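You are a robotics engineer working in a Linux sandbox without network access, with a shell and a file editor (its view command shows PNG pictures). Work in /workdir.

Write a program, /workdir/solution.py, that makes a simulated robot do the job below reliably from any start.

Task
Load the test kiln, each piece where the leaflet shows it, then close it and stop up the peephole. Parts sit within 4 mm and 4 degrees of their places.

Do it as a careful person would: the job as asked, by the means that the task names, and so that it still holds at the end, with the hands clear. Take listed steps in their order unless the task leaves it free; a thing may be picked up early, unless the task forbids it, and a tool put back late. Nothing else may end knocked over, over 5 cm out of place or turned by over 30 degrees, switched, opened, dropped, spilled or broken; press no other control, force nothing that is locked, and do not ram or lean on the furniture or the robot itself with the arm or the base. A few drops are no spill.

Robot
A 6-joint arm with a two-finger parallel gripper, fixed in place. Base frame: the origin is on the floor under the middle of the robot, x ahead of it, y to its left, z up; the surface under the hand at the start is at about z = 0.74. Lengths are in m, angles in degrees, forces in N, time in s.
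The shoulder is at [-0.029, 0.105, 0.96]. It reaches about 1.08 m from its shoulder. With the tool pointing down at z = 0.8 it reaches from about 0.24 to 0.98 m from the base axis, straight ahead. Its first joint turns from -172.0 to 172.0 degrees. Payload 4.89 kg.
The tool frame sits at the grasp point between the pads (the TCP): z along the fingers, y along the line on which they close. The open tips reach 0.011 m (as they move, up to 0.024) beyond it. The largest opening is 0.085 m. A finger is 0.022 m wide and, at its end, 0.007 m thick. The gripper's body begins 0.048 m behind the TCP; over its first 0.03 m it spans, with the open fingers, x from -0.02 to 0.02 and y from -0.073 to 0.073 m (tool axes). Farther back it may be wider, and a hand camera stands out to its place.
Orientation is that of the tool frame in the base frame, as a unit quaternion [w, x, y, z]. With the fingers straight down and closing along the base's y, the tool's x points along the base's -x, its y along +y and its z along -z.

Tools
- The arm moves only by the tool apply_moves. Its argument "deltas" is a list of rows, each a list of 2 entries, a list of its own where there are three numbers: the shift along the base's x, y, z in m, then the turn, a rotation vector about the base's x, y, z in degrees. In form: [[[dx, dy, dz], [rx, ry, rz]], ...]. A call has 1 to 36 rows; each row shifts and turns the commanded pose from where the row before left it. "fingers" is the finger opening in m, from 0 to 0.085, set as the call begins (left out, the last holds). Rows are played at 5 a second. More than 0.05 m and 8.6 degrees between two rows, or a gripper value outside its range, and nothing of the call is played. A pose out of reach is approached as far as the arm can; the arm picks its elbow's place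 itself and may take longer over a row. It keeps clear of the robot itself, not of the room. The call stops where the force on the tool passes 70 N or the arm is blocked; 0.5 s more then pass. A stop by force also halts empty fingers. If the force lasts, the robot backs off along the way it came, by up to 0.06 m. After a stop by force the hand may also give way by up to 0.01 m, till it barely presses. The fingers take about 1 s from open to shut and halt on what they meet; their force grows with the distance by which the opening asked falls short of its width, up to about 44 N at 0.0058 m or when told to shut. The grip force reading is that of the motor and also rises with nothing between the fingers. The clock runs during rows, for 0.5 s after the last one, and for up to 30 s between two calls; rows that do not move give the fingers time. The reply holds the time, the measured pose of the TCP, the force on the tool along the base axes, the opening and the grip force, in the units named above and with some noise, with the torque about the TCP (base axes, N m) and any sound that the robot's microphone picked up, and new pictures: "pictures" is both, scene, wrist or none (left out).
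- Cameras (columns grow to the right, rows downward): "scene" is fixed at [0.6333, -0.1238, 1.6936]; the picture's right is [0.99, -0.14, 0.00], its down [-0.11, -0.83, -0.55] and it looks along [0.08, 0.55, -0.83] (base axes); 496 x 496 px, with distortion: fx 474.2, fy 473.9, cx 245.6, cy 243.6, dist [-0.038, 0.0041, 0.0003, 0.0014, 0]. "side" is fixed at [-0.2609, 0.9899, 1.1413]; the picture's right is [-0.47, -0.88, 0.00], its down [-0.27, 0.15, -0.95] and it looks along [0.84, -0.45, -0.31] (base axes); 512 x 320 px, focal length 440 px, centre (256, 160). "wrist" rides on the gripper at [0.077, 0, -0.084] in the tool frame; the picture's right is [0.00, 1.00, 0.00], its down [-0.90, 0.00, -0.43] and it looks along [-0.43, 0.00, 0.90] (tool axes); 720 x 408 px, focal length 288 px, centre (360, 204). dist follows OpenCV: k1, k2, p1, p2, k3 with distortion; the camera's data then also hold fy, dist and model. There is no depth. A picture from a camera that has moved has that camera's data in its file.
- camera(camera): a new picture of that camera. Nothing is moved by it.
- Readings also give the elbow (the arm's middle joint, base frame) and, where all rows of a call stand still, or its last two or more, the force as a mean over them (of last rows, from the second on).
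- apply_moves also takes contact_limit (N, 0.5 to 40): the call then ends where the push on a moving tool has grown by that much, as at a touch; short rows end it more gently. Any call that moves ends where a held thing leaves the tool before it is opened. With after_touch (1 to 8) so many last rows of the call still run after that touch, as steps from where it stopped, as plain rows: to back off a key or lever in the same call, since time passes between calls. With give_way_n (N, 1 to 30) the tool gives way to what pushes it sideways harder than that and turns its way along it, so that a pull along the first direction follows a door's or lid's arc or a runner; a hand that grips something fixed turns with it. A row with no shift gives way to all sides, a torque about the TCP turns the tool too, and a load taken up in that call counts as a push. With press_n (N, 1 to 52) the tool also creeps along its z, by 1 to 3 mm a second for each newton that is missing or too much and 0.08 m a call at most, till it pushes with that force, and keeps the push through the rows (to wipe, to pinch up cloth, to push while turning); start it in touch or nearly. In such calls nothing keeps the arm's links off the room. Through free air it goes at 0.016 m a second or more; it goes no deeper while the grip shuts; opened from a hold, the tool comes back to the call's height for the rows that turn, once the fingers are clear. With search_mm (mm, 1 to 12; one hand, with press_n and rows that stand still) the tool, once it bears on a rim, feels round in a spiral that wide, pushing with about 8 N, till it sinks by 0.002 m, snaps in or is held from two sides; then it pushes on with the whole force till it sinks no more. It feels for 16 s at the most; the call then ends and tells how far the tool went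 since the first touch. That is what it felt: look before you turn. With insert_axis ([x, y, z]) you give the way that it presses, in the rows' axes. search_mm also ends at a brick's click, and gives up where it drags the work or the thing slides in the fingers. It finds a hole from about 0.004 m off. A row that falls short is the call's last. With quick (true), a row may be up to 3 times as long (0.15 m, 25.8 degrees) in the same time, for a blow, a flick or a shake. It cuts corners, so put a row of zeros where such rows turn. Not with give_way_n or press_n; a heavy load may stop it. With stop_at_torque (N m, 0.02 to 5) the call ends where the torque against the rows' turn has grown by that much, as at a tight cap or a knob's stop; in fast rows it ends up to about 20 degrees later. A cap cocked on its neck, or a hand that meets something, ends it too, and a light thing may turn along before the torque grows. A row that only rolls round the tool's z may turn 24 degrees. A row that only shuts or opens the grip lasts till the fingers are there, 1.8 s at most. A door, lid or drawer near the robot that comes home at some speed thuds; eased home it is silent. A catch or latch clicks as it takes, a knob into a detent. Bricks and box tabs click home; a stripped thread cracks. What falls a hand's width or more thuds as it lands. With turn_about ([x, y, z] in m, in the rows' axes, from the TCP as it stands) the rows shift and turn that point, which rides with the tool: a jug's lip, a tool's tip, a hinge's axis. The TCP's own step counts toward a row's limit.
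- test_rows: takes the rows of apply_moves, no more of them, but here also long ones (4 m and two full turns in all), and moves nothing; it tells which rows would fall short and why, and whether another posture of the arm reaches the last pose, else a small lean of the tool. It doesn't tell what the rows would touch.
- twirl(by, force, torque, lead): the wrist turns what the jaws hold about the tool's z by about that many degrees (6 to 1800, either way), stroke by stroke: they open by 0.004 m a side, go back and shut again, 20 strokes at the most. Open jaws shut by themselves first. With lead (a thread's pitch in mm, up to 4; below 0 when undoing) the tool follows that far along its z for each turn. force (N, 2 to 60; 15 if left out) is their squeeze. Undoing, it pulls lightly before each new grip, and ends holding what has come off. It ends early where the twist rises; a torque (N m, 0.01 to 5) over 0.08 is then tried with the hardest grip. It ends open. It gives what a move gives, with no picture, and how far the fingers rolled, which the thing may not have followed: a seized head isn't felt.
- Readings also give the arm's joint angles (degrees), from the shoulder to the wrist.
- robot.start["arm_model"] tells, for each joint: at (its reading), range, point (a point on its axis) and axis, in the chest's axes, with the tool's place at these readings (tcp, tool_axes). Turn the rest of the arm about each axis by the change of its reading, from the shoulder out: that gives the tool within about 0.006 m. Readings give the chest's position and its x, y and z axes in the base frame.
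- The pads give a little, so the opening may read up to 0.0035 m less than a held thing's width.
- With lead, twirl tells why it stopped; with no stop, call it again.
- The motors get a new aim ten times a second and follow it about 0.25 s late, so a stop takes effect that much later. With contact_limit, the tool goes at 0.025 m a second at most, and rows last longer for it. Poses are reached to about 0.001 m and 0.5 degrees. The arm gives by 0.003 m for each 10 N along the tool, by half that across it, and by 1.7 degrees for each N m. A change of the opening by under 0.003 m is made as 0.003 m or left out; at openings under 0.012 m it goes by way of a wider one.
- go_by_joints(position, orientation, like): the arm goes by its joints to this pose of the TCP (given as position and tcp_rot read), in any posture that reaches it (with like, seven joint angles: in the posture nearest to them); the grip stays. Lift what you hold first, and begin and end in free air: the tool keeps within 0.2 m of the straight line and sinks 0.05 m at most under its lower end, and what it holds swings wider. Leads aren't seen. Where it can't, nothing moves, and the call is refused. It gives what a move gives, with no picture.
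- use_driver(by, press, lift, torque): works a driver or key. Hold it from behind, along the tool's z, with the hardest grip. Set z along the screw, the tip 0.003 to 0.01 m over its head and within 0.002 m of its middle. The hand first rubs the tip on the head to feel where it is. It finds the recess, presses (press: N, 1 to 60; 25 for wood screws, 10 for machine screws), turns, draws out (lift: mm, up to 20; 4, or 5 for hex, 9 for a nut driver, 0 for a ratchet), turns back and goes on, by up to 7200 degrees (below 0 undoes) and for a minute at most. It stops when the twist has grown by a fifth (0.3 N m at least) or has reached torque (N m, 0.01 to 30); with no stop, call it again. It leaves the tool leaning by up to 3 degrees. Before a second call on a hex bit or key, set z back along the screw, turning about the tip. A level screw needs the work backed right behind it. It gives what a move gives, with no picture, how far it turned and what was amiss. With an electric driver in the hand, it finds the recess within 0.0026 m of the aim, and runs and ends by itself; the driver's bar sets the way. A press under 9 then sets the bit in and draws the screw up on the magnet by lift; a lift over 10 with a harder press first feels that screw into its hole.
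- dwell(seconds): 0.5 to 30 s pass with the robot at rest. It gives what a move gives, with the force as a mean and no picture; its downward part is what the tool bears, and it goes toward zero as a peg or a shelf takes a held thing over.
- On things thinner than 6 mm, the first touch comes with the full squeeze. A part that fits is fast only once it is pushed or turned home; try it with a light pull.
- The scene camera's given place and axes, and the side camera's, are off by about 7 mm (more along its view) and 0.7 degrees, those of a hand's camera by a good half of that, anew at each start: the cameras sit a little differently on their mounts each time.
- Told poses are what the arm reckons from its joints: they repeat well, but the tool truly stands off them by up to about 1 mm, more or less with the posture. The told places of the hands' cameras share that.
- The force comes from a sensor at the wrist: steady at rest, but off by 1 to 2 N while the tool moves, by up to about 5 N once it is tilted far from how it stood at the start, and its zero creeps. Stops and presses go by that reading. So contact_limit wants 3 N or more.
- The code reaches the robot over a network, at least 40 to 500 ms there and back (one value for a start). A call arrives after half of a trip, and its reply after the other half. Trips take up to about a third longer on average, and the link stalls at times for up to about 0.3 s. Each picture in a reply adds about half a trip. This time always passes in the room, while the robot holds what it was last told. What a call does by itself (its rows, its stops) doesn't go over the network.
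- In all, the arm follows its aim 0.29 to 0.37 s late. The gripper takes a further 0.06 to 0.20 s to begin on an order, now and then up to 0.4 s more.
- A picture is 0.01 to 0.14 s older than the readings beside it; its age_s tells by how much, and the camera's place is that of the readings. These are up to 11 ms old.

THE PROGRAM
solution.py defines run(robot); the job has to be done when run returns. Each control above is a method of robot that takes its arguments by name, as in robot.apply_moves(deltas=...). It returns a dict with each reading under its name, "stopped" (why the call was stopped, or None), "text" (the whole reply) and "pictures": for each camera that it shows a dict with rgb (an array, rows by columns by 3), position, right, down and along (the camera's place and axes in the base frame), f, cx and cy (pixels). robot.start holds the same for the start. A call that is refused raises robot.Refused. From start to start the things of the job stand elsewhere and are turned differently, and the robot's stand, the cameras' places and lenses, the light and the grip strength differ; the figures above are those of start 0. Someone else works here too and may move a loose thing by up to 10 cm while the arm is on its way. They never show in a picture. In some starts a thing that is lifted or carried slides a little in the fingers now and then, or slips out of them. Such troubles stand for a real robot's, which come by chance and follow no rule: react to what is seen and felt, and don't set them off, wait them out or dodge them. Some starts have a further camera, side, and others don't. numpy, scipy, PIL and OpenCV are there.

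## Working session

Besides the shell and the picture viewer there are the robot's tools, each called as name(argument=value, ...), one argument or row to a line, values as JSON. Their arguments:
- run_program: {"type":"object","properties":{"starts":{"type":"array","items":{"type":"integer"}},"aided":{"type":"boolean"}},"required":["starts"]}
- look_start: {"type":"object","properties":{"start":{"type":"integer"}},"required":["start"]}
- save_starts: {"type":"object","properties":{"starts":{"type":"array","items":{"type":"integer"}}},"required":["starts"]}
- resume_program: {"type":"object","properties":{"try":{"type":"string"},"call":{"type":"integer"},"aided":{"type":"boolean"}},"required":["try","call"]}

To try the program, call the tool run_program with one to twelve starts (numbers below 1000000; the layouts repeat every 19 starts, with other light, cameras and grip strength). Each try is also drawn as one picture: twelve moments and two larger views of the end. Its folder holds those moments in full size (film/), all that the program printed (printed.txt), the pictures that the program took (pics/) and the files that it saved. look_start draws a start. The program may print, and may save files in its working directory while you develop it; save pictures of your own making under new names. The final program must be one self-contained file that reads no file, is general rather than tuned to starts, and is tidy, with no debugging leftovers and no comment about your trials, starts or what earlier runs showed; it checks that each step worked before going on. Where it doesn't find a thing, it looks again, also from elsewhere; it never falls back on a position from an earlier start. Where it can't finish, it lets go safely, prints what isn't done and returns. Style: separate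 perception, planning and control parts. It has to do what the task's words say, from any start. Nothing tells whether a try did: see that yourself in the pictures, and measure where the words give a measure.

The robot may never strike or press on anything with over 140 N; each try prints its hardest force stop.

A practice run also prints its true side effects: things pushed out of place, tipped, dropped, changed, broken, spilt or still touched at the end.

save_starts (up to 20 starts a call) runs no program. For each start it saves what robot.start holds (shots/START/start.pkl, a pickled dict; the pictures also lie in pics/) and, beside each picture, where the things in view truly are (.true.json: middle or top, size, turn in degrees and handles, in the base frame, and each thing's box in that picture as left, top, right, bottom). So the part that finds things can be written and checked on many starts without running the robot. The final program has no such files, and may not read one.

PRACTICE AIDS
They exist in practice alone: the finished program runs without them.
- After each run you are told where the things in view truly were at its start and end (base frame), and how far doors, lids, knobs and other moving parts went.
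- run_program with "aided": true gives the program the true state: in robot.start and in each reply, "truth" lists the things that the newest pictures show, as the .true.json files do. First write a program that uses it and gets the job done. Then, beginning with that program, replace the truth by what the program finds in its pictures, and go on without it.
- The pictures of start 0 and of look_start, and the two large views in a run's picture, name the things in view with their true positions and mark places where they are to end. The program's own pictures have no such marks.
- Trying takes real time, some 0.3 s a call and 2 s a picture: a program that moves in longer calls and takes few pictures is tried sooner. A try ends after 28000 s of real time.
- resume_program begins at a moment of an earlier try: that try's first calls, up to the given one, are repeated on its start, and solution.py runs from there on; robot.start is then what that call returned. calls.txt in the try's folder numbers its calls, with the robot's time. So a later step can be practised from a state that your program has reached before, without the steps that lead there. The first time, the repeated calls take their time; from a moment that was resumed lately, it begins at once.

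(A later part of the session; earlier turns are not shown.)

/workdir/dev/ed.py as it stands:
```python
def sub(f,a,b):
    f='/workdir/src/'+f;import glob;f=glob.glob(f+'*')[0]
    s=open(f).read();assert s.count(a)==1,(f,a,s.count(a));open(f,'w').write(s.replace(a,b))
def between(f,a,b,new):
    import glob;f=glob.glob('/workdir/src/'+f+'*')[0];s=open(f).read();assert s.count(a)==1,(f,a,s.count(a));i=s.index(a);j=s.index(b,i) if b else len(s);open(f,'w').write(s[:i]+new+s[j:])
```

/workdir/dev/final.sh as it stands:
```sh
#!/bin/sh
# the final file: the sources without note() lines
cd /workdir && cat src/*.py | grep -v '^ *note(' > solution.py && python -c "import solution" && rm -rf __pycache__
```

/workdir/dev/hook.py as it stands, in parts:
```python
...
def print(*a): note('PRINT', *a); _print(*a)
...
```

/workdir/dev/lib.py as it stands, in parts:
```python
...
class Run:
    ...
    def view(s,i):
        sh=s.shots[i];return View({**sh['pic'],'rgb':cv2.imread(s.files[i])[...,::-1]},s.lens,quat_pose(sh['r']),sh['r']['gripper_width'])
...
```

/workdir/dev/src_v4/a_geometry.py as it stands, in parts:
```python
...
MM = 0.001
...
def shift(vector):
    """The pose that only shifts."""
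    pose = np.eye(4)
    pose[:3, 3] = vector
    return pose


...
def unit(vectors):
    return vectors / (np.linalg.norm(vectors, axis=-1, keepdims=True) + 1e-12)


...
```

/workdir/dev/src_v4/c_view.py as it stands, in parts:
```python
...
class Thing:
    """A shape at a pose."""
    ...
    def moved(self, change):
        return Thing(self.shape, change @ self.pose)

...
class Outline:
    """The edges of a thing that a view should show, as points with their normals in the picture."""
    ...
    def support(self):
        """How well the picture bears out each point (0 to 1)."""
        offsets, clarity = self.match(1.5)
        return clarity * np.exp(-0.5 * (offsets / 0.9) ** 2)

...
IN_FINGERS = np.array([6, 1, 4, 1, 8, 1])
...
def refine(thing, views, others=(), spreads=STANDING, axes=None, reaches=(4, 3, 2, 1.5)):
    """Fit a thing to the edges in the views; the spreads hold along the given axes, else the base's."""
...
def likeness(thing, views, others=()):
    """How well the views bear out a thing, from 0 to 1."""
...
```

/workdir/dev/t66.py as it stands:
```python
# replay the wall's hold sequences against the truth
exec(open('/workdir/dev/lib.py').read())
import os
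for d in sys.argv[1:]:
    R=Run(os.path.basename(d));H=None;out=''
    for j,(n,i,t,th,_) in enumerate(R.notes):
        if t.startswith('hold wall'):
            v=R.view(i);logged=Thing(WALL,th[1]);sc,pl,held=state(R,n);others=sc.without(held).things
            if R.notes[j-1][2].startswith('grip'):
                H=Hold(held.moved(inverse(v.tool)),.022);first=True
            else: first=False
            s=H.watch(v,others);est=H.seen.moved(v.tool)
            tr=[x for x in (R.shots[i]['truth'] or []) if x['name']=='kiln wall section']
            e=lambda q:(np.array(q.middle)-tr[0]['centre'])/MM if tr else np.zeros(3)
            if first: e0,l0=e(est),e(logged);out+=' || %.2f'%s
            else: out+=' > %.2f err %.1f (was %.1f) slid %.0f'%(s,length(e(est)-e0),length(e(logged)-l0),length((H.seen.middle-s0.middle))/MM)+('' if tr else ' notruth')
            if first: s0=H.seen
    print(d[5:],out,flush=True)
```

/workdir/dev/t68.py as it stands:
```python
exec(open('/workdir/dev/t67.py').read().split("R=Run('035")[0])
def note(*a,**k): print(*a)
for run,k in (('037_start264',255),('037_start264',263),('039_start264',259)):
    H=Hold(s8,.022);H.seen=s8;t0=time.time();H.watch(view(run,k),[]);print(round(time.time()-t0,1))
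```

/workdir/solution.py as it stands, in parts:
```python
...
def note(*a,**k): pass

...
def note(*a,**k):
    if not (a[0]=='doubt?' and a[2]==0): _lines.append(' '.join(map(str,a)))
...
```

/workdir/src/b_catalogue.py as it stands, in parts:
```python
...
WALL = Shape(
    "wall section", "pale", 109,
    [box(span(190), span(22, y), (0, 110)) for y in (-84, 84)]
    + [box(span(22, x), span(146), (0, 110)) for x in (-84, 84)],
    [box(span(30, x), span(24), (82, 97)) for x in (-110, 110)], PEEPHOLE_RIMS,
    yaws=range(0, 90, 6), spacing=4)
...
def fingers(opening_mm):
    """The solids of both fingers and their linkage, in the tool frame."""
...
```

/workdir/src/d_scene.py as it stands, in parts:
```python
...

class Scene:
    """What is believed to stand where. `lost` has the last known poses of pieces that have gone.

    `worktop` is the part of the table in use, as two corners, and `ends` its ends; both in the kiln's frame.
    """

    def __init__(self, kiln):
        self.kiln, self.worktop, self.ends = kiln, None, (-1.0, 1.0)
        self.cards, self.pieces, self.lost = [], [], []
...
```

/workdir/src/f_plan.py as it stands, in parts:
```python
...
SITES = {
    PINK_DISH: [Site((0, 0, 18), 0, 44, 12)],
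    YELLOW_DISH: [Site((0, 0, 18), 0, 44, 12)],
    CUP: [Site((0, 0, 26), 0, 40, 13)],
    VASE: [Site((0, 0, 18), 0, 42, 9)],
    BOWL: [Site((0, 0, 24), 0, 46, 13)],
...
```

View /workdir/view/a.png

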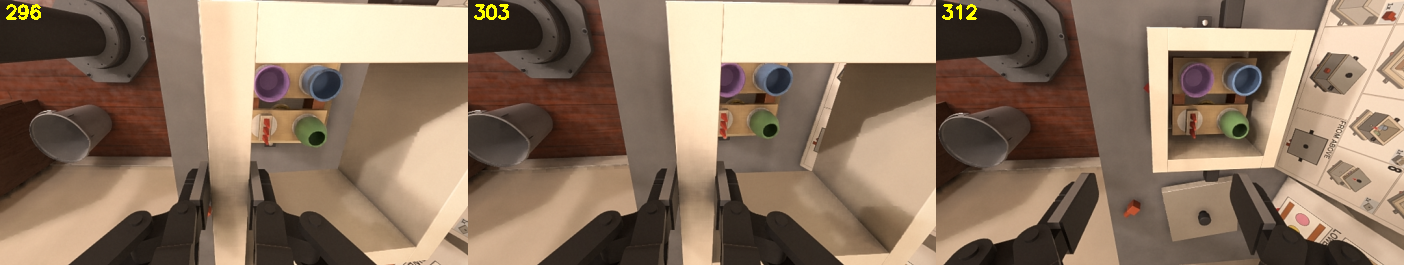

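```bash
cd /workdir && sh dev/final.sh && awk 'length>110{print FILENAME": "FNR": "length}' solution.py; grep -n "note(" solution.py | head; python -m pyflakes solution.py 2>&1 | head; diff dev/final_037.py solution.py | head -220
```

```text
solution.py: 1068: 111
solution.py: 1233: 111
python3.13: No module named pyflakes
312a313
> DROOP = {WALL: 0.025, LID: 0.012}  # how much lower they may hang once they have slid in the fingers
913c914
< def likeliest(things, views, others):
---
> def likeliest(things, views, others, measure=likeness):
917c918
<         score = likeness(thing, views, others)
---
>         score = measure(thing, views, others)
922a924,928
> def held_likeness(thing, views, others):
>     """The wall section fills the picture and lies in the hand's shade, so only its edges count."""
>     return edge_support(thing, views[0], others)[0] if thing.shape is WALL else likeness(thing, views, others)
> 
> 
964a971,973
>     def fills(self, piece, step):
>         return piece.shape is step.shape and (offset(piece, self.target(step)) < step.slack).all()
> 
967,969c976
<         target = self.target(step)
<         return next((piece for piece in self.pieces
<                      if piece.shape is step.shape and (offset(piece, target) < step.slack).all()), None)
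---
>         return next((piece for piece in self.pieces if self.fills(piece, step)), None)
1025,1029c1032,1039
<     def doubts(self, piece, views, covered):
<         """Whether views that show a piece speak against its believed pose; for a covered one, plainly so."""
<         least, slack = (0.7 * LIKELY, (5 * MM, 5)) if covered else (LIKELY, (1.5 * MM, 1.5))
<         others = self.without(piece).things
<         views = [view for view in views if Outline(piece, view, others, most=100).share > 0.25]
---
>     def doubts(self, piece, views, plainly, held=None):
>         """Whether views that show a piece speak against its believed pose.
> 
>         Past a held piece, only a view that shows most of it counts.
>         """
>         least, slack = (0.7 * LIKELY, (5 * MM, 5)) if plainly else (LIKELY, (1.5 * MM, 1.5))
>         others, share = self.without(piece).things + ([held] if held else []), 0.7 if held else 0.25
>         views = [view for view in views if Outline(piece, view, others, most=100).share > share]
1055a1066,1078
>     @staticmethod
>     def slides(thing, view, others):
>         """Guesses at how a held thing has moved: along the pads, twisted, askew, or with its far side sunk."""
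>         tcp, pads = view.tool[:3, 3], view.tool @ turn(90 * X)
>         extent = max(14 * MM, thing.shape.radius / 7)
>         for guess in (thing, search(thing, view, 0, 15, others, plane=view.tool)):
>             yield search(guess, view, extent, 15, others, plane=pads)
>         yield refine(thing, [view], others, ASKEW, view.tool, reaches=(30, 20, 12, 8, 6, 4, 3))
>         for sag in (3, 6, 9) if thing.shape is WALL else ():
>             sunk = thing.moved(turn(sag * unit(np.cross(Z, thing.middle - tcp)), tcp))
>             yield refine(search(sunk, view, extent, 5, others, plane=pads), [view], others, ASKEW, view.tool,
>                          reaches=(12, 8, 6, 4, 3))
> 
1062,1067c1085
<         guesses = [before]
<         if self.seen:
<             twisted = search(before, view, 0, 15, others, plane=view.tool)
<             guesses += [search(guess, view, 14 * MM, 15, others, plane=view.tool @ turn(90 * X))
<                         for guess in (before, twisted)]
<             guesses.append(refine(before, [view], others, ASKEW, view.tool, reaches=(30, 20, 12, 8, 6, 4, 3)))
---
>         guesses = [before, *self.slides(before, view, others)] if self.seen else [before]
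1069c1087
<         best, score = likeliest([before, *fits] if self.seen else fits, [view], others)
---
>         best, score = likeliest([before, *fits] if self.seen else fits, [view], others, held_likeness)
1170,1171c1188,1190
< # tips may pass that point, the level that they keep above, and how little the site is liked.
< Site = namedtuple("Site", "point heading width depth floor cost", defaults=[2.5, 0])
---
> # tips may pass that point, the level that they keep above, how little the site is liked, and how
> # far the hand may lean there.
> Site = namedtuple("Site", "point heading width depth floor cost lean", defaults=[2.5, 0, 50])
1184,1186c1203,1206
<     WALL: [Site((aside, y, 95), heading, 22, 18, cost=abs(aside) / 6 + (aside / 45) ** 4)
<            for y in (-84, 84) for heading in (0, 180) for aside in (0, -20, 20, -40, 40, -55, 55)]
<     + [Site((x, way * aside, z), heading, 22, depth, cost=cost)
---
>     WALL: [Site((aside, y, 95), heading, 22, depth, cost=cost + abs(aside) / 6 + (aside / 45) ** 4, lean=lean)
>            for y in (-84, 84) for heading in (0, 180) for aside in (0, -20, 20, -40, 40, -55, 55)
>            for depth, cost, lean in ((28, 0, 20), (23, 0.7, 30), (18, 1.4, 50))]
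>     + [Site((x, way * aside, z), heading, 22, depth, cost=cost, lean=lean)
1188c1208,1209
<        for aside, z, depth, cost in ((30, 95, 18, 5), (45, 95, 18, 8), (36, 100, 12, 9))],
---
>        for aside, z, depth, cost, lean in ((30, 95, 28, 5, 20), (30, 95, 18, 6.4, 50), (45, 95, 28, 8, 20),
>                                            (45, 95, 18, 9.4, 50), (36, 100, 12, 10.5, 50))],
1212c1233
<     for site, lean in itertools.product(SITES[shape], range(-50, 51, 10)):
---
>     for site, lean in ((site, lean) for site in SITES[shape] for lean in range(-site.lean, site.lean + 1, 10)):
1289c1310
<         return max([HOVER, *(top + 0.02 - thing.bottom for top in tops)]) * Z
---
>         return max([HOVER, *(top + 0.02 + DROOP.get(thing.shape, 0) - thing.bottom for top in tops)]) * Z
1299,1300c1320,1324
<         """Points of the forearm, the hand and what it holds, at a tool pose."""
<         return np.vstack([self.kinematics.forearm(tool), hand_at(tool, opening, held)])
---
>         """Points of the forearm, the hand and what it holds, also as that may droop, at a tool pose."""
>         parts = [self.kinematics.forearm(tool), hand_at(tool, opening, held)]
>         if held and held.shape in DROOP:
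>             parts.append(apply(tool, held.shell) - DROOP[held.shape] * Z)
>         return np.vstack(parts)
1611c1635,1636
<         self.scene = self.planner = self.hold = self.doubted = None
---
>         self.scene = self.planner = self.hold = None
>         self.doubts = Counter()
1766a1792,1797
>     def heeds(self, doubt):
>         """A doubt that rests on a single picture is heeded once for each step."""
>         key = doubt, self.scene.next_step()
>         self.doubts[key] += 1
>         return self.doubts[key] == 1
> 
1781,1782c1812
<             final = (offset(Thing(step.shape, move.target), target) < step.slack).all()
<             self.carry(move, step.engagement if final else 0.0)
---
>             self.carry(move)
1792c1822
<     def carry(self, move, engagement=0.0):
---
>     def carry(self, move):
1795c1825
<                 self.put(move.target, engagement)
---
>                 self.put(move.target)
1821c1851
<         A piece that looks wrong in the fingers is let go and measured again, once for each step.
---
>         A piece that looks wrong in the fingers is let go and measured again.
1845,1846c1875
<         if hold.watch(self.arm.look(), self.scene.without(seen).things) < LIKELY and self.doubted is not step:
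<             self.doubted = step
---
>         if hold.watch(self.arm.look(), self.scene.without(seen).things) < LIKELY and self.heeds("grip"):
1854c1883
<     def put(self, target, engagement=0.0):
---
>     def put(self, target):
1857c1886,1887
<         way = self.planner.way_out(piece)
---
>         step = next((step for step in STEPS if self.scene.fills(piece, step)), None)
>         way, engagement = self.planner.way_out(piece), step.engagement if step else 0.0
1861,1863c1891
<             self.hold.watch(self.arm.look(), self.scene.things)
<             if not self.is_holding():
<                 raise Trouble("the piece has slipped out")
---
>             self.check_hold(step)
1872a1901,1903
>             if short > 0.015 and not sideways:
>                 self.planner.shunned.append(tool)
>                 raise Trouble("something is in the piece's way")
1883a1915,1927
> 
>     def check_hold(self, step):
>         """Measure the piece in the fingers; on its way to a step's place, also look over the kiln's load."""
>         view = self.arm.look()
>         score = self.hold.watch(view, self.scene.things)
>         if not self.is_holding():
>             raise Trouble("the piece has slipped out")
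>         if step and score < LIKELY and self.heeds("hold"):
>             raise Trouble("the piece sits badly in the fingers")
>         load = filter(None, map(self.scene.placed, STEPS if step else ()))
>         held = self.hold.thing.moved(view.tool)
>         if any(self.scene.doubts(piece, [view], True, held) for piece in load) and self.heeds("load"):
>             raise Trouble("something in the kiln seems to have moved")
```

```bash
cd /workdir && python - <<'E'
exec(open('/workdir/dev/ed.py').read())
sub('d','"""Guesses at how a held thing has moved: along the pads, twisted, askew, or with its far side sunk."""','"""Guesses at how a held thing has moved: along the pads, twisted, askew, or sunk on its far side."""')
sub('f','''    for site, lean in ((site, lean) for site in SITES[shape] for lean in range(-site.lean, site.lean + 1, 10)):
''','''    for site, lean in itertools.product(SITES[shape], range(-50, 51, 10)):
        if abs(lean) > site.lean:
            continue
''')
E
cat > dev/t69.py <<'E'
# score of a wall hold if the wall stood elsewhere along the gripped side than believed
exec(open('/workdir/dev/lib.py').read())
import os
for d in sys.argv[1:]:
    R=Run(os.path.basename(d))
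    for j,(n,i,t,th,_) in enumerate(R.notes):
        if t.startswith('hold wall') and R.notes[j-1][2].startswith('grip'):
            v=R.view(i);w=Thing(WALL,th[1]);along=unit(np.cross(v.tool[:3,1],Z));out=[]
            for s in (0,-50,-30,-15,-8,8,15,30,50):
                f=refine(w.moved(shift(s*MM*along)),[v],(),IN_FINGERS,v.tool);o=Outline(f,v);sup=o.support()
                if len(sup)<10: out.append('  - ');continue
                across=np.abs(o.normals[:,1])>np.abs(o.normals[:,0])
                out.append('%.2f/%.2f'%(sup.mean(),min(sup[m].mean() if m.sum()>4 else 1 for m in (across,~across))))
            print(d[14:],*out,flush=True);break
E
python dev/t69.py runs/040_start* runs/036_start24[1-6] | head -30
```

```text
266 0.83/0.70 0.62/0.07 0.74/0.81 0.66/0.12 0.61/0.12 0.49/0.06 0.47/0.11 0.49/0.06 0.31/0.10
267 0.85/0.81 0.49/0.07 0.47/0.09 0.50/0.13 0.64/0.34 0.49/0.15 0.41/0.11 0.28/0.04 0.22/0.08
268 0.72/0.67 0.22/0.21 0.40/0.29 0.26/0.25 0.29/0.26 0.27/0.25 0.22/0.12 0.23/0.03 0.27/0.09
269 0.70/0.50 0.23/0.16 0.23/0.22 0.26/0.25 0.32/0.31 0.35/0.25 0.33/0.28 0.32/0.23 0.47/0.07
271 0.71/0.69 0.35/0.09 0.39/0.13 0.41/0.22 0.54/0.42 0.56/0.48 0.38/0.27 0.24/0.19 0.23/0.22
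273 0.66/0.66 0.49/0.05 0.38/0.07 0.38/0.08 0.40/0.12 0.41/0.22 0.32/0.08 0.35/0.32 0.17/0.12
274 0.65/0.41 0.26/0.17 0.34/0.31 0.32/0.25 0.49/0.40 0.35/0.34 0.27/0.26 0.25/0.15 0.23/0.02
275 0.55/0.34 0.21/0.13 0.29/0.27 0.33/0.31 0.55/0.47 0.47/0.27 0.40/0.29 0.32/0.16 0.17/0.09
276 0.62/0.61 0.46/0.15 0.37/0.13 0.40/0.12 0.37/0.11 0.38/0.16 0.34/0.15 0.39/0.33 0.20/0.11
282 0.59/0.52 0.39/0.19 0.28/0.26 0.24/0.22 0.32/0.28 0.26/0.15 0.23/0.15 0.23/0.05 0.24/0.05
283 0.87/0.83 0.52/0.09 0.60/0.15 0.62/0.20 0.68/0.37 0.67/0.33 0.45/0.18 0.31/0.16 0.18/0.05
284 0.80/0.73 0.47/0.08 0.43/0.07 0.46/0.13 0.47/0.12 0.48/0.19 0.39/0.12 0.29/0.08 0.28/0.16
241 0.72/0.70 0.41/0.07 0.39/0.06 0.43/0.05 0.48/0.13 0.62/0.48 0.39/0.08 0.28/0.07 0.19/0.05
242 0.89/0.86 0.47/0.15 0.46/0.11 0.51/0.09 0.62/0.26 0.54/0.17 0.48/0.12 0.48/0.38 0.26/0.14
243 0.80/0.75 0.42/0.09 0.42/0.06 0.48/0.06 0.55/0.22 0.52/0.21 0.44/0.08 0.35/0.08 0.23/0.06
244 0.71/0.50 0.38/0.19 0.23/0.21 0.20/0.19 0.33/0.29 0.23/0.16 0.19/0.13 0.19/0.09 0.18/0.05
245 0.77/0.60 0.46/0.12 0.55/0.13 0.61/0.17 0.64/0.34 0.67/0.32 0.41/0.07 0.33/0.15 0.38/0.35
246 0.79/0.73 0.50/0.05 0.44/0.04 0.44/0.05 0.55/0.19 0.62/0.33 0.45/0.12 0.29/0.05 0.21/0.09
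```

```bash
cd /workdir && python - <<'E'
exec(open('/workdir/dev/ed.py').read())
between('d','def held_likeness','class Scene:',
'''def held_likeness(thing, views, others):
    """The likeness of a thing in the fingers.

    The wall section lies in the hand's shade, so only its edges count, and they have to fit both ways.
    """
    if thing.shape is not WALL:
        return likeness(thing, views, others)
    outline = Outline(thing, views[0], others)
    if len(outline.local) < 10:
        return 0.0
    support, across = outline.support(), np.abs(outline.normals[:, 1]) > 0.7
    means = [(support[group].sum() + 2 * support.mean()) / (group.sum() + 2) for group in (across, ~across)]
    return float(np.sqrt(np.prod(means)))


''')
s=open('dev/t69.py').read()
a=s.index("                across=");b=s.index("            print(d[14")
open('dev/t69.py','w').write(s[:a]+"                out.append('%.2f'%held_likeness(f,[v],()))\n"+s[b:])
E
export OMP_NUM_THREADS=1 OPENBLAS_NUM_THREADS=1
python dev/t69.py runs/040_start* runs/036_start24[1-6] | head -30; python dev/t68.py | head
python dev/t66.py runs/040_start* runs/035_start23[89] runs/035_start240 runs/035_start229 > /tmp/a.txt 2>&1 & python dev/t66.py runs/036_start* runs/031_start215 runs/031_start220 > /tmp/b.txt 2>&1; wait; cat /tmp/a.txt /tmp/b.txt | head -40 | sed 's/err //g; s/(was [0-9.]*) //g; s/_start/_/' | cut -c1-200
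```

```text
266 0.78 0.40 0.51 0.45 0.40 0.27 0.30 0.25 0.20
267 0.88 0.24 0.27 0.33 0.52 0.34 0.28 0.16 0.19
268 0.70 0.21 0.36 0.28 0.28 0.29 0.17 0.11 0.18
269 0.64 0.22 0.23 0.26 0.32 0.32 0.32 0.29 0.24
271 0.70 0.24 0.29 0.37 0.53 0.60 0.42 0.29 0.23
273 0.66 0.22 0.23 0.23 0.28 0.36 0.20 0.35 0.17
274 0.55 0.25 0.35 0.35 0.46 0.35 0.27 0.21 0.10
275 0.48 0.20 0.29 0.34 0.53 0.39 0.36 0.25 0.14
276 0.62 0.32 0.27 0.28 0.26 0.30 0.28 0.39 0.19
282 0.57 0.32 0.28 0.26 0.31 0.21 0.19 0.12 0.12
283 0.86 0.28 0.37 0.42 0.57 0.55 0.39 0.31 0.14
284 0.82 0.26 0.23 0.31 0.30 0.37 0.28 0.22 0.27
241 0.73 0.24 0.21 0.20 0.32 0.58 0.24 0.19 0.14
242 0.90 0.34 0.30 0.28 0.47 0.38 0.31 0.48 0.26
243 0.83 0.26 0.23 0.24 0.41 0.40 0.25 0.22 0.17
244 0.62 0.32 0.25 0.21 0.36 0.21 0.17 0.14 0.11
245 0.73 0.31 0.34 0.39 0.53 0.55 0.25 0.31 0.39
246 0.77 0.23 0.20 0.22 0.40 0.51 0.30 0.19 0.19
hold wall section 0.16 0.73 [ 5.5 -7.6 22.4] [ 8.4  0.9 -1.1] SLID
2.6
hold wall section 0.09 0.81 [ 5.2 -0.7 14.5] [ 0.9  2.8 -0.2] SLID
2.5
hold wall section 0.12 0.69 [ 5.8 -7.4 22.3] [ 8.2  1.1 -1.2] SLID
2.6
040_266  || 0.42 || 0.77 > 0.63 3.5 slid 2 > 0.61 2.1 slid 2 || 0.85 > 0.85 0.5 slid 1
040_267  || 0.88 > 0.82 0.8 slid 1
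040_268  || 0.70 > 0.66 1.1 slid 2
040_269  || 0.73 > 0.71 0.1 slid 0 || 0.80 > 0.82 1.0 slid 1
040_271  || 0.70 > 0.66 1.3 slid 0 > 0.77 0.6 slid 1 || 0.76 || 0.79 > 0.89 1.0 slid 1
040_273  || 0.66 || 0.65 > 0.74 0.9 slid 1
040_274  || 0.55 > 0.62 0.5 slid 1 || 0.77 > 0.84 0.4 slid 1
040_275  || 0.76 || 0.78 > 0.68 0.9 slid 1 > 0.71 0.4 slid 1 || 0.87 > 0.83 1.6 slid 2
040_276  || 0.62 > 0.64 1.0 slid 0
040_282  || 0.55 > 0.62 1.1 slid 1
040_283  || 0.86 > 0.92 0.7 slid 1 > 0.93 0.8 slid 2 || 0.91 > 0.92 0.7 slid 1
040_284  || 0.82 > 0.84 1.1 slid 2
035_238  || 0.64 > 0.70 1.8 slid 16
035_239  || 0.74 > 0.75 1.5 slid 9
035_240  || 0.85 > 0.76 0.7 slid 21
035_229  || 0.88 > 0.87 0.7 slid 4
036_241  || 0.73 > 0.74 0.4 slid 1 > 0.74 0.9 slid 7
036_242  || 0.90 > 0.76 0.1 slid 2
036_243  || 0.83 > 0.81 1.2 slid 4
036_244  || 0.62 > 0.69 1.2 slid 7
036_245  || 0.73 > 0.74 0.7 slid 9
036_246  || 0.78 > 0.81 0.7 slid 9
036_247  || 0.33 || 0.33 > 0.72 3.0 slid 1
036_248  || 0.78 > 0.87 0.3 slid 1
036_249  || 0.66 > 0.66 1.5 slid 2
036_250  || 0.75 > 0.67 1.5 slid 1 || 0.88 > 0.89 1.1 slid 2
036_251  || 0.73 > 0.75 0.4 slid 2
036_252  || 0.76 > 0.80 0.7 slid 1
031_215  || 0.83 > 0.82 0.9 slid 5
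031_220  || 0.72 > 0.71 1.9 slid 8
```

```bash
cd /workdir && sh dev/final.sh && awk 'length>110{print FILENAME": "FNR": "length}' solution.py; grep -c "note(" solution.py; cp solution.py dev/final_042.py
```

```text
0
```

run_program(
  starts=[285,286,287,288,289,290,291,292,293,294,295,296],
)

```text
start 285: the program ran to its end; ended at 766 s after 308 calls; force stops 0; side effects: none; picture: runs/042_start285/film.png
truly, at the start (base frame, m): kiln prop middle [0.279, 0.693, 0.759], turned -51.0 degrees; kiln shelf middle [0.428, 0.6, 0.744], turned -33.0 degrees; kiln prop middle [0.294, 0.756, 0.759], turned -37.0 degrees; kiln shelf middle [0.559, 0.716, 0.744], turned -69.0 degrees; pink unfired dish middle [0.462, 0.507, 0.751], turned 83.0 degrees; yellow unfired dish middle [0.915, 0.125, 0.751], turned -119.0 degrees; blue unfired cup middle [0.666, 0.334, 0.759], turned 7.0 degrees; green unfired vase middle [0.6, 0.371, 0.761], turned -80.0 degrees; purple unfired bowl middle [0.796, 0.455, 0.754], turned 132.0 degrees; witness cone pack middle [0.755, 0.244, 0.758], turned 66.0 degrees; kiln wall section middle [0.459, 0.925, 0.795], turned 78.0 degrees; kiln lid middle [0.937, 0.351, 0.766], turned 155.0 degrees; peephole bung middle [0.836, 0.23, 0.752], turned 45.0 degrees
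truly, at the end (base frame, m): kiln prop middle [0.679, 0.594, 0.802], turned 135.0 degrees; kiln shelf middle [0.668, 0.534, 0.825], turned -45.0 degrees; kiln prop middle [0.609, 0.522, 0.802], turned 135.0 degrees; kiln shelf middle [0.619, 0.583, 0.825], turned -45.0 degrees; pink unfired dish middle [0.622, 0.581, 0.794], turned 112.0 degrees; yellow unfired dish middle [0.666, 0.536, 0.794], turned -139.0 degrees; blue unfired cup middle [0.642, 0.607, 0.849], turned -43.0 degrees; green unfired vase middle [0.692, 0.558, 0.851], turned -61.0 degrees; purple unfired bowl middle [0.595, 0.559, 0.844], turned -175.0 degrees; witness cone pack middle [0.645, 0.511, 0.848], turned 135.0 degrees; kiln wall section middle [0.644, 0.56, 0.83], turned -45.0 degrees; kiln lid middle [0.644, 0.559, 0.904], turned 135.0 degrees; peephole bung middle [0.601, 0.466, 0.848], turned -45.0 degrees; test kiln leaflet middle [0.831, 0.755, 0.873], turned -49.0 degrees
blue cup: the fingers did not shut on the piece
The kiln is loaded and closed, and the peephole is stopped.

start 286: the program ran to its end; ended at 999 s after 413 calls; force stops 0; side effects: none; picture: runs/042_start286/film.png
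truly, at the start (base frame, m): kiln prop middle [0.284, 0.848, 0.759], turned -43.0 degrees; kiln shelf middle [0.344, 0.685, 0.744], turned -48.0 degrees; kiln prop middle [0.261, 0.782, 0.759], turned 143.0 degrees; kiln shelf middle [0.416, 0.621, 0.744], turned -46.0 degrees; pink unfired dish middle [0.544, 0.446, 0.751], turned -59.0 degrees; yellow unfired dish middle [0.767, 0.366, 0.751], turned 135.0 degrees; blue unfired cup middle [0.641, 0.36, 0.759], turned 73.0 degrees; green unfired vase middle [0.722, 0.453, 0.761], turned 24.0 degrees; purple unfired bowl middle [0.794, 0.491, 0.754], turned -21.0 degrees; witness cone pack middle [0.828, 0.245, 0.758], turned -54.0 degrees; kiln wall section middle [0.431, 0.883, 0.795], turned -42.0 degrees; kiln lid middle [0.963, 0.31, 0.766], turned 55.0 degrees; peephole bung middle [0.839, 0.568, 0.752], turned 53.0 degrees
truly, at the end (base frame, m): kiln prop middle [0.644, 0.63, 0.802], turned -45.0 degrees; kiln shelf middle [0.633, 0.569, 0.825], turned -45.0 degrees; kiln prop middle [0.572, 0.559, 0.802], turned 135.0 degrees; kiln shelf middle [0.583, 0.618, 0.825], turned -45.0 degrees; pink unfired dish middle [0.587, 0.616, 0.794], turned -56.0 degrees; yellow unfired dish middle [0.63, 0.571, 0.794], turned 133.0 degrees; blue unfired cup middle [0.607, 0.642, 0.849], turned 39.0 degrees; green unfired vase middle [0.656, 0.592, 0.851], turned 48.0 degrees; purple unfired bowl middle [0.559, 0.595, 0.844], turned 21.0 degrees; witness cone pack middle [0.61, 0.545, 0.848], turned -45.0 degrees; kiln wall section middle [0.609, 0.594, 0.83], turned -45.0 degrees; kiln lid middle [0.609, 0.593, 0.904], turned 45.0 degrees; peephole bung middle [0.566, 0.5, 0.848], turned -45.0 degrees; test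 kiln leaflet middle [0.811, 0.86, 0.873], turned -48.0 degrees
prop: a move was stopped in row 6: the held thing left the tool
prop: the piece sits badly in the fingers
The kiln is loaded and closed, and the peephole is stopped.

start 287: the program ran to its end; ended at 716 s after 280 calls; force stops 0; side effects: none; picture: runs/042_start287/film.png
truly, at the start (base frame, m): kiln prop middle [0.23, 0.721, 0.759], turned -30.0 degrees; kiln shelf middle [0.386, 0.714, 0.744], turned -32.0 degrees; kiln prop middle [0.312, 0.805, 0.759], turned 127.0 degrees; kiln shelf middle [0.444, 0.616, 0.744], turned -19.0 degrees; pink unfired dish middle [0.549, 0.44, 0.751], turned -22.0 degrees; yellow unfired dish middle [0.761, 0.4, 0.751], turned -86.0 degrees; blue unfired cup middle [0.614, 0.374, 0.759], turned -101.0 degrees; green unfired vase middle [0.783, 0.213, 0.761], turned -120.0 degrees; purple unfired bowl middle [0.842, 0.48, 0.754], turned -67.0 degrees; witness cone pack middle [0.946, 0.159, 0.758], turned 60.0 degrees; kiln wall section middle [0.521, 0.93, 0.795], turned -37.0 degrees; kiln lid middle [0.963, 0.356, 0.766], turned -48.0 degrees; peephole bung middle [0.849, 0.137, 0.752], turned 22.0 degrees
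truly, at the end (base frame, m): kiln prop middle [0.608, 0.523, 0.802], turned 135.0 degrees; kiln shelf middle [0.668, 0.533, 0.825], turned -45.0 degrees; kiln prop middle [0.679, 0.594, 0.802], turned -45.0 degrees; kiln shelf middle [0.618, 0.583, 0.825], turned -45.0 degrees; pink unfired dish middle [0.622, 0.58, 0.794], turned -12.0 degrees; yellow unfired dish middle [0.665, 0.537, 0.794], turned -132.0 degrees; blue unfired cup middle [0.642, 0.607, 0.849], turned -173.0 degrees; green unfired vase middle [0.692, 0.557, 0.851], turned -63.0 degrees; purple unfired bowl middle [0.595, 0.56, 0.844], turned -85.0 degrees; witness cone pack middle [0.645, 0.51, 0.848], turned 135.0 degrees; kiln wall section middle [0.644, 0.559, 0.83], turned -45.0 degrees; kiln lid middle [0.644, 0.559, 0.904], turned -45.0 degrees; peephole bung middle [0.601, 0.464, 0.848], turned -45.0 degrees; test kiln leaflet middle [0.893, 0.77, 0.873], turned -43.0 degrees
The kiln is loaded and closed, and the peephole is stopped.

start 288: the program ran to its end; ended at 1062 s after 397 calls; force stops 0; side effects: none; picture: runs/042_start288/film.png
truly, at the start (base frame, m): kiln prop middle [0.247, 0.756, 0.759], turned 121.0 degrees; kiln shelf middle [0.365, 0.702, 0.744], turned -53.0 degrees; kiln prop middle [0.278, 0.861, 0.759], turned 125.0 degrees; kiln shelf middle [0.43, 0.618, 0.744], turned -16.0 degrees; pink unfired dish middle [0.521, 0.421, 0.751], turned 78.0 degrees; yellow unfired dish middle [0.59, 0.346, 0.751], turned -9.0 degrees; blue unfired cup middle [0.684, 0.305, 0.759], turned 160.0 degrees; green unfired vase middle [0.779, 0.499, 0.761], turned 84.0 degrees; purple unfired bowl middle [0.654, 0.414, 0.754], turned 135.0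 degrees; witness cone pack middle [0.861, 0.142, 0.758], turned -23.0 degrees; kiln wall section middle [0.435, 0.973, 0.795], turned 90.0 degrees; kiln lid middle [0.901, 0.368, 0.766], turned -44.0 degrees; peephole bung middle [0.813, 0.267, 0.752], turned -142.0 degrees
truly, at the end (base frame, m): kiln prop middle [0.643, 0.63, 0.802], turned -45.0 degrees; kiln shelf middle [0.633, 0.569, 0.825], turned -45.0 degrees; kiln prop middle [0.573, 0.559, 0.802], turned -45.0 degrees; kiln shelf middle [0.583, 0.619, 0.825], turned -45.0 degrees; pink unfired dish middle [0.586, 0.616, 0.794], turned 119.0 degrees; yellow unfired dish middle [0.63, 0.573, 0.794], turned -53.0 degrees; blue unfired cup middle [0.684, 0.305, 0.759], turned 160.0 degrees; green unfired vase middle [0.749, 0.521, 0.76], turned 43.0 degrees; purple unfired bowl middle [0.654, 0.414, 0.754], turned 135.0 degrees; witness cone pack middle [0.861, 0.142, 0.758], turned -23.0 degrees; kiln wall section middle [0.435, 0.973, 0.795], turned 90.0 degrees; kiln lid middle [0.901, 0.368, 0.766], turned -44.0 degrees; peephole bung middle [0.813, 0.267, 0.752], turned -142.0 degrees; test kiln leaflet middle [0.838, 0.813, 0.873], turned -50.0 degrees
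green vase: a move was stopped in row 6: the held thing left the tool
green vase: it is nowhere to be seen
green vase: it is nowhere to be seen
green vase: it is nowhere to be seen
green vase: it is nowhere to be seen
green vase: it is nowhere to be seen
green vase: it is nowhere to be seen
green vase: it is nowhere to be seen
Given up (too many attempts). Not in place: green vase, blue cup, cone pack, purple bowl, wall section, lid, bung.

start 289: the program ran to its end; ended at 800 s after 296 calls; force stops 0; side effects: none; picture: runs/042_start289/film.png
truly, at the start (base frame, m): kiln prop middle [0.278, 0.692, 0.759], turned -59.0 degrees; kiln shelf middle [0.42, 0.616, 0.744], turned -41.0 degrees; kiln prop middle [0.362, 0.716, 0.759], turned -37.0 degrees; kiln shelf middle [0.468, 0.515, 0.744], turned 175.0 degrees; pink unfired dish middle [0.554, 0.406, 0.751], turned -164.0 degrees; yellow unfired dish middle [0.609, 0.354, 0.751], turned -77.0 degrees; blue unfired cup middle [0.72, 0.347, 0.759], turned 175.0 degrees; green unfired vase middle [0.83, 0.2, 0.761], turned -52.0 degrees; purple unfired bowl middle [0.793, 0.658, 0.754], turned -15.0 degrees; witness cone pack middle [0.801, 0.136, 0.758], turned 67.0 degrees; kiln wall section middle [0.491, 0.817, 0.795], turned -50.0 degrees; kiln lid middle [1.009, 0.31, 0.766], turned -130.0 degrees; peephole bung middle [0.895, 0.082, 0.752], turned -76.0 degrees
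truly, at the end (base frame, m): kiln prop middle [0.644, 0.488, 0.802], turned 135.0 degrees; kiln shelf middle [0.703, 0.498, 0.825], turned -45.0 degrees; kiln prop middle [0.715, 0.559, 0.802], turned 135.0 degrees; kiln shelf middle [0.654, 0.548, 0.825], turned 135.0 degrees; pink unfired dish middle [0.657, 0.546, 0.794], turned -135.0 degrees; yellow unfired dish middle [0.7, 0.502, 0.794], turned -149.0 degrees; blue unfired cup middle [0.677, 0.572, 0.849], turned 175.0 degrees; green unfired vase middle [0.727, 0.522, 0.851], turned -79.0 degrees; purple unfired bowl middle [0.63, 0.525, 0.844], turned 163.0 degrees; witness cone pack middle [0.68, 0.475, 0.848], turned 135.0 degrees; kiln wall section middle [0.679, 0.525, 0.83], turned -45.0 degrees; kiln lid middle [0.678, 0.525, 0.904], turned -135.0 degrees; peephole bung middle [0.635, 0.432, 0.848], turned -45.0 degrees; test kiln leaflet middle [0.875, 0.803, 0.873], turned -45.0 degrees
shelf: a move was stopped in row 6: the held thing left the tool
The kiln is loaded and closed, and the peephole is stopped.

start 290: the program ran to its end; ended at 720 s after 291 calls; force stops 0; side effects: none; picture: runs/042_start290/film.png
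truly, at the start (base frame, m): kiln prop middle [0.243, 0.676, 0.759], turned 39.0 degrees; kiln shelf middle [0.308, 0.642, 0.744], turned -41.0 degrees; kiln prop middle [0.139, 0.771, 0.759], turned -77.0 degrees; kiln shelf middle [0.364, 0.571, 0.744], turned -48.0 degrees; pink unfired dish middle [0.912, 0.181, 0.751], turned -148.0 degrees; yellow unfired dish middle [0.737, 0.485, 0.751], turned 144.0 degrees; blue unfired cup middle [0.785, 0.098, 0.759], turned 142.0 degrees; green unfired vase middle [0.458, 0.461, 0.761], turned 72.0 degrees; purple unfired bowl middle [0.71, 0.262, 0.754], turned -26.0 degrees; witness cone pack middle [0.612, 0.334, 0.758], turned -113.0 degrees; kiln wall section middle [0.378, 0.923, 0.795], turned 72.0 degrees; kiln lid middle [0.846, 0.361, 0.766], turned -35.0 degrees; peephole bung middle [0.529, 0.368, 0.752], turned 43.0 degrees
truly, at the end (base frame, m): kiln prop middle [0.609, 0.595, 0.802], turned -45.0 degrees; kiln shelf middle [0.597, 0.534, 0.825], turned -45.0 degrees; kiln prop middle [0.537, 0.523, 0.802], turned 135.0 degrees; kiln shelf middle [0.548, 0.584, 0.825], turned -45.0 degrees; pink unfired dish middle [0.551, 0.581, 0.794], turned -66.0 degrees; yellow unfired dish middle [0.594, 0.537, 0.794], turned 135.0 degrees; blue unfired cup middle [0.571, 0.607, 0.849], turned 121.0 degrees; green unfired vase middle [0.621, 0.557, 0.851], turned 55.0 degrees; purple unfired bowl middle [0.525, 0.56, 0.844], turned -71.0 degrees; witness cone pack middle [0.574, 0.511, 0.848], turned -45.0 degrees; kiln wall section middle [0.573, 0.559, 0.83], turned -45.0 degrees; kiln lid middle [0.573, 0.558, 0.904], turned -45.0 degrees; peephole bung middle [0.53, 0.466, 0.848], turned -45.0 degrees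; test kiln leaflet middle [0.737, 0.747, 0.873], turned -37.0 degrees
shelf: the fingers met something
The kiln is loaded and closed, and the peephole is stopped.

start 291: the program ran to its end; ended at 743 s after 278 calls; force stops 0; side effects: none; picture: runs/042_start291/film.png
truly, at the start (base frame, m): kiln prop middle [0.191, 0.754, 0.759], turned -40.0 degrees; kiln shelf middle [0.329, 0.698, 0.744], turned -52.0 degrees; kiln prop middle [0.242, 0.815, 0.759], turned 147.0 degrees; kiln shelf middle [0.403, 0.554, 0.744], turned 63.0 degrees; pink unfired dish middle [0.519, 0.465, 0.751], turned 103.0 degrees; yellow unfired dish middle [0.603, 0.38, 0.751], turned 51.0 degrees; blue unfired cup middle [0.734, 0.395, 0.759], turned 0.0 degrees; green unfired vase middle [0.712, 0.709, 0.761], turned 57.0 degrees; purple unfired bowl middle [0.785, 0.241, 0.754], turned -158.0 degrees; witness cone pack middle [0.783, 0.473, 0.758], turned -168.0 degrees; kiln wall section middle [0.451, 0.854, 0.795], turned -39.0 degrees; kiln lid middle [0.948, 0.325, 0.766], turned 45.0 degrees; peephole bung middle [0.644, 0.441, 0.752], turned -45.0 degrees
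truly, at the end (base frame, m): kiln prop middle [0.572, 0.558, 0.802], turned 135.0 degrees; kiln shelf middle [0.633, 0.57, 0.825], turned -45.0 degrees; kiln prop middle [0.644, 0.63, 0.802], turned -45.0 degrees; kiln shelf middle [0.583, 0.619, 0.825], turned 135.0 degrees; pink unfired dish middle [0.586, 0.616, 0.794], turned 97.0 degrees; yellow unfired dish middle [0.63, 0.571, 0.794], turned -29.0 degrees; blue unfired cup middle [0.606, 0.642, 0.849], turned -60.0 degrees; green unfired vase middle [0.657, 0.593, 0.851], turned -12.0 degrees; purple unfired bowl middle [0.56, 0.595, 0.844], turned -117.0 degrees; witness cone pack middle [0.609, 0.546, 0.848], turned 135.0 degrees; kiln wall section middle [0.608, 0.594, 0.83], turned -45.0 degrees; kiln lid middle [0.608, 0.593, 0.904], turned 46.0 degrees; peephole bung middle [0.565, 0.501, 0.848], turned -45.0 degrees; test kiln leaflet middle [0.829, 0.83, 0.873], turned -37.0 degrees
The kiln is loaded and closed, and the peephole is stopped.

start 292: the program ran to its end; ended at 786 s after 302 calls; force stops 0; side effects: none; picture: runs/042_start292/film.png
truly, at the start (base frame, m): kiln prop middle [0.119, 0.641, 0.759], turned -42.0 degrees; kiln shelf middle [0.2, 0.689, 0.744], turned 59.0 degrees; kiln prop middle [0.091, 0.822, 0.759], turned -13.0 degrees; kiln shelf middle [0.306, 0.614, 0.744], turned -57.0 degrees; pink unfired dish middle [0.5, 0.274, 0.751], turned -69.0 degrees; yellow unfired dish middle [0.372, 0.391, 0.751], turned 7.0 degrees; blue unfired cup middle [0.633, 0.17, 0.759], turned 170.0 degrees; green unfired vase middle [0.666, 0.539, 0.761], turned 152.0 degrees; purple unfired bowl middle [0.3, 0.465, 0.754], turned -114.0 degrees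; witness cone pack middle [0.66, 0.094, 0.758], turned 13.0 degrees; kiln wall section middle [0.309, 0.904, 0.795], turned 145.0 degrees; kiln lid middle [0.733, 0.347, 0.766], turned -60.0 degrees; peephole bung middle [0.85, 0.209, 0.752], turned -82.0 degrees
truly, at the end (base frame, m): kiln prop middle [0.502, 0.56, 0.802], turned 135.0 degrees; kiln shelf middle [0.491, 0.499, 0.825], turned 135.0 degrees; kiln prop middle [0.431, 0.489, 0.802], turned 135.0 degrees; kiln shelf middle [0.442, 0.548, 0.825], turned -45.0 degrees; pink unfired dish middle [0.445, 0.545, 0.794], turned -28.0 degrees; yellow unfired dish middle [0.489, 0.501, 0.794], turned -41.0 degrees; blue unfired cup middle [0.465, 0.572, 0.849], turned 154.0 degrees; green unfired vase middle [0.515, 0.523, 0.851], turned 154.0 degrees; purple unfired bowl middle [0.418, 0.525, 0.844], turned -87.0 degrees; witness cone pack middle [0.468, 0.475, 0.848], turned 135.0 degrees; kiln wall section middle [0.468, 0.524, 0.83], turned -45.0 degrees; kiln lid middle [0.467, 0.524, 0.904], turned -45.0 degrees; peephole bung middle [0.424, 0.43, 0.848], turned -45.0 degrees; test kiln leaflet middle [0.69, 0.743, 0.873], turned -39.0 degrees
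shelf: the fingers met something
The kiln is loaded and closed, and the peephole is stopped.

start 293: the program ran to its end; ended at 915 s after 332 calls; force stops 0; side effects: none; picture: runs/042_start293/film.png
truly, at the start (base frame, m): kiln prop middle [0.253, 0.719, 0.759], turned -20.0 degrees; kiln shelf middle [0.384, 0.689, 0.744], turned -41.0 degrees; kiln prop middle [0.299, 0.835, 0.759], turned -50.0 degrees; kiln shelf middle [0.442, 0.622, 0.744], turned -48.0 degrees; pink unfired dish middle [0.502, 0.465, 0.751], turned 115.0 degrees; yellow unfired dish middle [0.956, 0.129, 0.751], turned -14.0 degrees; blue unfired cup middle [0.726, 0.383, 0.759], turned -87.0 degrees; green unfired vase middle [0.747, 0.227, 0.761], turned 20.0 degrees; purple unfired bowl middle [0.853, 0.517, 0.754], turned -84.0 degrees; witness cone pack middle [0.836, 0.201, 0.758], turned 109.0 degrees; kiln wall section middle [0.465, 0.948, 0.795], turned -160.0 degrees; kiln lid middle [0.935, 0.349, 0.766], turned -54.0 degrees; peephole bung middle [0.694, 0.31, 0.752], turned -106.0 degrees
truly, at the end (base frame, m): kiln prop middle [0.679, 0.596, 0.802], turned -45.0 degrees; kiln shelf middle [0.668, 0.534, 0.825], turned -45.0 degrees; kiln prop middle [0.607, 0.524, 0.802], turned 135.0 degrees; kiln shelf middle [0.618, 0.583, 0.825], turned -45.0 degrees; pink unfired dish middle [0.621, 0.581, 0.794], turned 96.0 degrees; yellow unfired dish middle [0.665, 0.537, 0.794], turned -20.0 degrees; blue unfired cup middle [0.641, 0.608, 0.849], turned -141.0 degrees; green unfired vase middle [0.691, 0.558, 0.851], turned 65.0 degrees; purple unfired bowl middle [0.596, 0.56, 0.844], turned -96.0 degrees; witness cone pack middle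 [0.645, 0.511, 0.848], turned 135.0 degrees; kiln wall section middle [0.644, 0.559, 0.83], turned -45.0 degrees; kiln lid middle [0.645, 0.558, 0.904], turned -44.0 degrees; peephole bung middle [0.601, 0.466, 0.848], turned -45.0 degrees; test kiln leaflet middle [0.881, 0.777, 0.873], turned -56.0 degrees
last check: something in the kiln is out of place
The kiln is loaded and closed, and the peephole is stopped.

start 294: the program ran to its end; ended at 727 s after 277 calls; force stops 0; side effects: none; picture: runs/042_start294/film.png
truly, at the start (base frame, m): kiln prop middle [0.424, 0.741, 0.759], turned -60.0 degrees; kiln shelf middle [0.335, 0.682, 0.744], turned 130.0 degrees; kiln prop middle [0.248, 0.754, 0.759], turned -67.0 degrees; kiln shelf middle [0.524, 0.448, 0.744], turned 35.0 degrees; pink unfired dish middle [0.607, 0.371, 0.751], turned 152.0 degrees; yellow unfired dish middle [0.714, 0.309, 0.751], turned 79.0 degrees; blue unfired cup middle [0.775, 0.165, 0.759], turned -88.0 degrees; green unfired vase middle [0.698, 0.428, 0.761], turned -43.0 degrees; purple unfired bowl middle [0.788, 0.624, 0.754], turned -122.0 degrees; witness cone pack middle [0.763, 0.514, 0.758], turned -143.0 degrees; kiln wall section middle [0.492, 0.932, 0.795], turned 56.0 degrees; kiln lid middle [0.892, 0.378, 0.766], turned 150.0 degrees; peephole bung middle [0.732, 0.218, 0.752], turned 99.0 degrees
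truly, at the end (base frame, m): kiln prop middle [0.644, 0.631, 0.802], turned 135.0 degrees; kiln shelf middle [0.632, 0.57, 0.825], turned 135.0 degrees; kiln prop middle [0.572, 0.558, 0.802], turned 135.0 degrees; kiln shelf middle [0.582, 0.618, 0.825], turned 135.0 degrees; pink unfired dish middle [0.586, 0.617, 0.794], turned -141.0 degrees; yellow unfired dish middle [0.629, 0.572, 0.794], turned 8.0 degrees; blue unfired cup middle [0.607, 0.642, 0.849], turned -61.0 degrees; green unfired vase middle [0.656, 0.593, 0.851], turned -11.0 degrees; purple unfired bowl middle [0.559, 0.596, 0.844], turned -176.0 degrees; witness cone pack middle [0.609, 0.546, 0.848], turned 135.0 degrees; kiln wall section middle [0.608, 0.595, 0.83], turned -45.0 degrees; kiln lid middle [0.607, 0.594, 0.904], turned 135.0 degrees; peephole bung middle [0.565, 0.502, 0.848], turned -45.0 degrees; test kiln leaflet middle [0.849, 0.8, 0.873], turned -42.0 degrees
The kiln is loaded and closed, and the peephole is stopped.

start 295: the program ran to its end; ended at 806 s after 318 calls; force stops 0; side effects: none; picture: runs/042_start295/film.png
truly, at the start (base frame, m): kiln prop middle [0.112, 0.723, 0.759], turned 120.0 degrees; kiln shelf middle [0.253, 0.609, 0.744], turned -28.0 degrees; kiln prop middle [0.181, 0.763, 0.759], turned -39.0 degrees; kiln shelf middle [0.342, 0.55, 0.744], turned 118.0 degrees; pink unfired dish middle [0.476, 0.362, 0.751], turned -5.0 degrees; yellow unfired dish middle [0.701, 0.173, 0.751], turned -59.0 degrees; blue unfired cup middle [0.726, 0.46, 0.759], turned -80.0 degrees; green unfired vase middle [0.426, 0.434, 0.761], turned 103.0 degrees; purple unfired bowl middle [0.566, 0.281, 0.754], turned 98.0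 degrees; witness cone pack middle [0.64, 0.233, 0.758], turned 65.0 degrees; kiln wall section middle [0.316, 0.865, 0.795], turned 156.0 degrees; kiln lid middle [0.825, 0.331, 0.766], turned 127.0 degrees; peephole bung middle [0.761, 0.076, 0.752], turned 145.0 degrees
truly, at the end (base frame, m): kiln prop middle [0.502, 0.488, 0.802], turned -45.0 degrees; kiln shelf middle [0.562, 0.499, 0.825], turned -45.0 degrees; kiln prop middle [0.572, 0.559, 0.802], turned 135.0 degrees; kiln shelf middle [0.512, 0.548, 0.825], turned 135.0 degrees; pink unfired dish middle [0.515, 0.546, 0.794], turned -42.0 degrees; yellow unfired dish middle [0.56, 0.501, 0.794], turned -78.0 degrees; blue unfired cup middle [0.535, 0.571, 0.849], turned -136.0 degrees; green unfired vase middle [0.585, 0.522, 0.851], turned 81.0 degrees; purple unfired bowl middle [0.489, 0.525, 0.844], turned 179.0 degrees; witness cone pack middle [0.539, 0.475, 0.848], turned 135.0 degrees; kiln wall section middle [0.537, 0.525, 0.83], turned -45.0 degrees; kiln lid middle [0.537, 0.524, 0.904], turned 135.0 degrees; peephole bung middle [0.494, 0.431, 0.848], turned -45.0 degrees; test kiln leaflet middle [0.723, 0.717, 0.873], turned -45.0 degrees
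The kiln is loaded and closed, and the peephole is stopped.

start 296: the program ran to its end; ended at 768 s after 279 calls; force stops 0; side effects: none; picture: runs/042_start296/film.png
truly, at the start (base frame, m): kiln prop middle [0.784, 0.004, 0.759], turned 29.0 degrees; kiln shelf middle [0.615, -0.211, 0.744], turned -125.0 degrees; kiln prop middle [0.697, -0.261, 0.759], turned -136.0 degrees; kiln shelf middle [0.462, -0.307, 0.744], turned -54.0 degrees; pink unfired dish middle [0.345, -0.399, 0.751], turned 60.0 degrees; yellow unfired dish middle [0.114, -0.702, 0.751], turned -37.0 degrees; blue unfired cup middle [0.325, -0.492, 0.759], turned 54.0 degrees; green unfired vase middle [0.244, -0.5, 0.761], turned 133.0 degrees; purple unfired bowl middle [0.608, -0.607, 0.754], turned -46.0 degrees; witness cone pack middle [0.259, -0.835, 0.758], turned -67.0 degrees; kiln wall section middle [0.862, -0.311, 0.795], turned 40.0 degrees; kiln lid middle [0.352, -0.712, 0.766], turned -138.0 degrees; peephole bung middle [0.188, -0.615, 0.752], turned -21.0 degrees
truly, at the end (base frame, m): kiln prop middle [0.488, -0.43, 0.802], turned -135.0 degrees; kiln shelf middle [0.498, -0.491, 0.825], turned -135.0 degrees; kiln prop middle [0.559, -0.502, 0.802], turned 45.0 degrees; kiln shelf middle [0.548, -0.442, 0.825], turned 45.0 degrees; pink unfired dish middle [0.545, -0.444, 0.794], turned 63.0 degrees; yellow unfired dish middle [0.502, -0.488, 0.794], turned -20.0 degrees; blue unfired cup middle [0.572, -0.464, 0.849], turned 48.0 degrees; green unfired vase middle [0.522, -0.515, 0.851], turned -136.0 degrees; purple unfired bowl middle [0.525, -0.419, 0.844], turned 36.0 degrees; witness cone pack middle [0.475, -0.468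, 0.848], turned 45.0 degrees; kiln wall section middle [0.523, -0.467, 0.83], turned -135.0 degrees; kiln lid middle [0.523, -0.466, 0.904], turned -135.0 degrees; peephole bung middle [0.43, -0.424, 0.848], turned -134.0 degrees; test kiln leaflet middle [0.734, -0.712, 0.873], turned -127.0 degrees
The kiln is loaded and closed, and the peephole is stopped.
```

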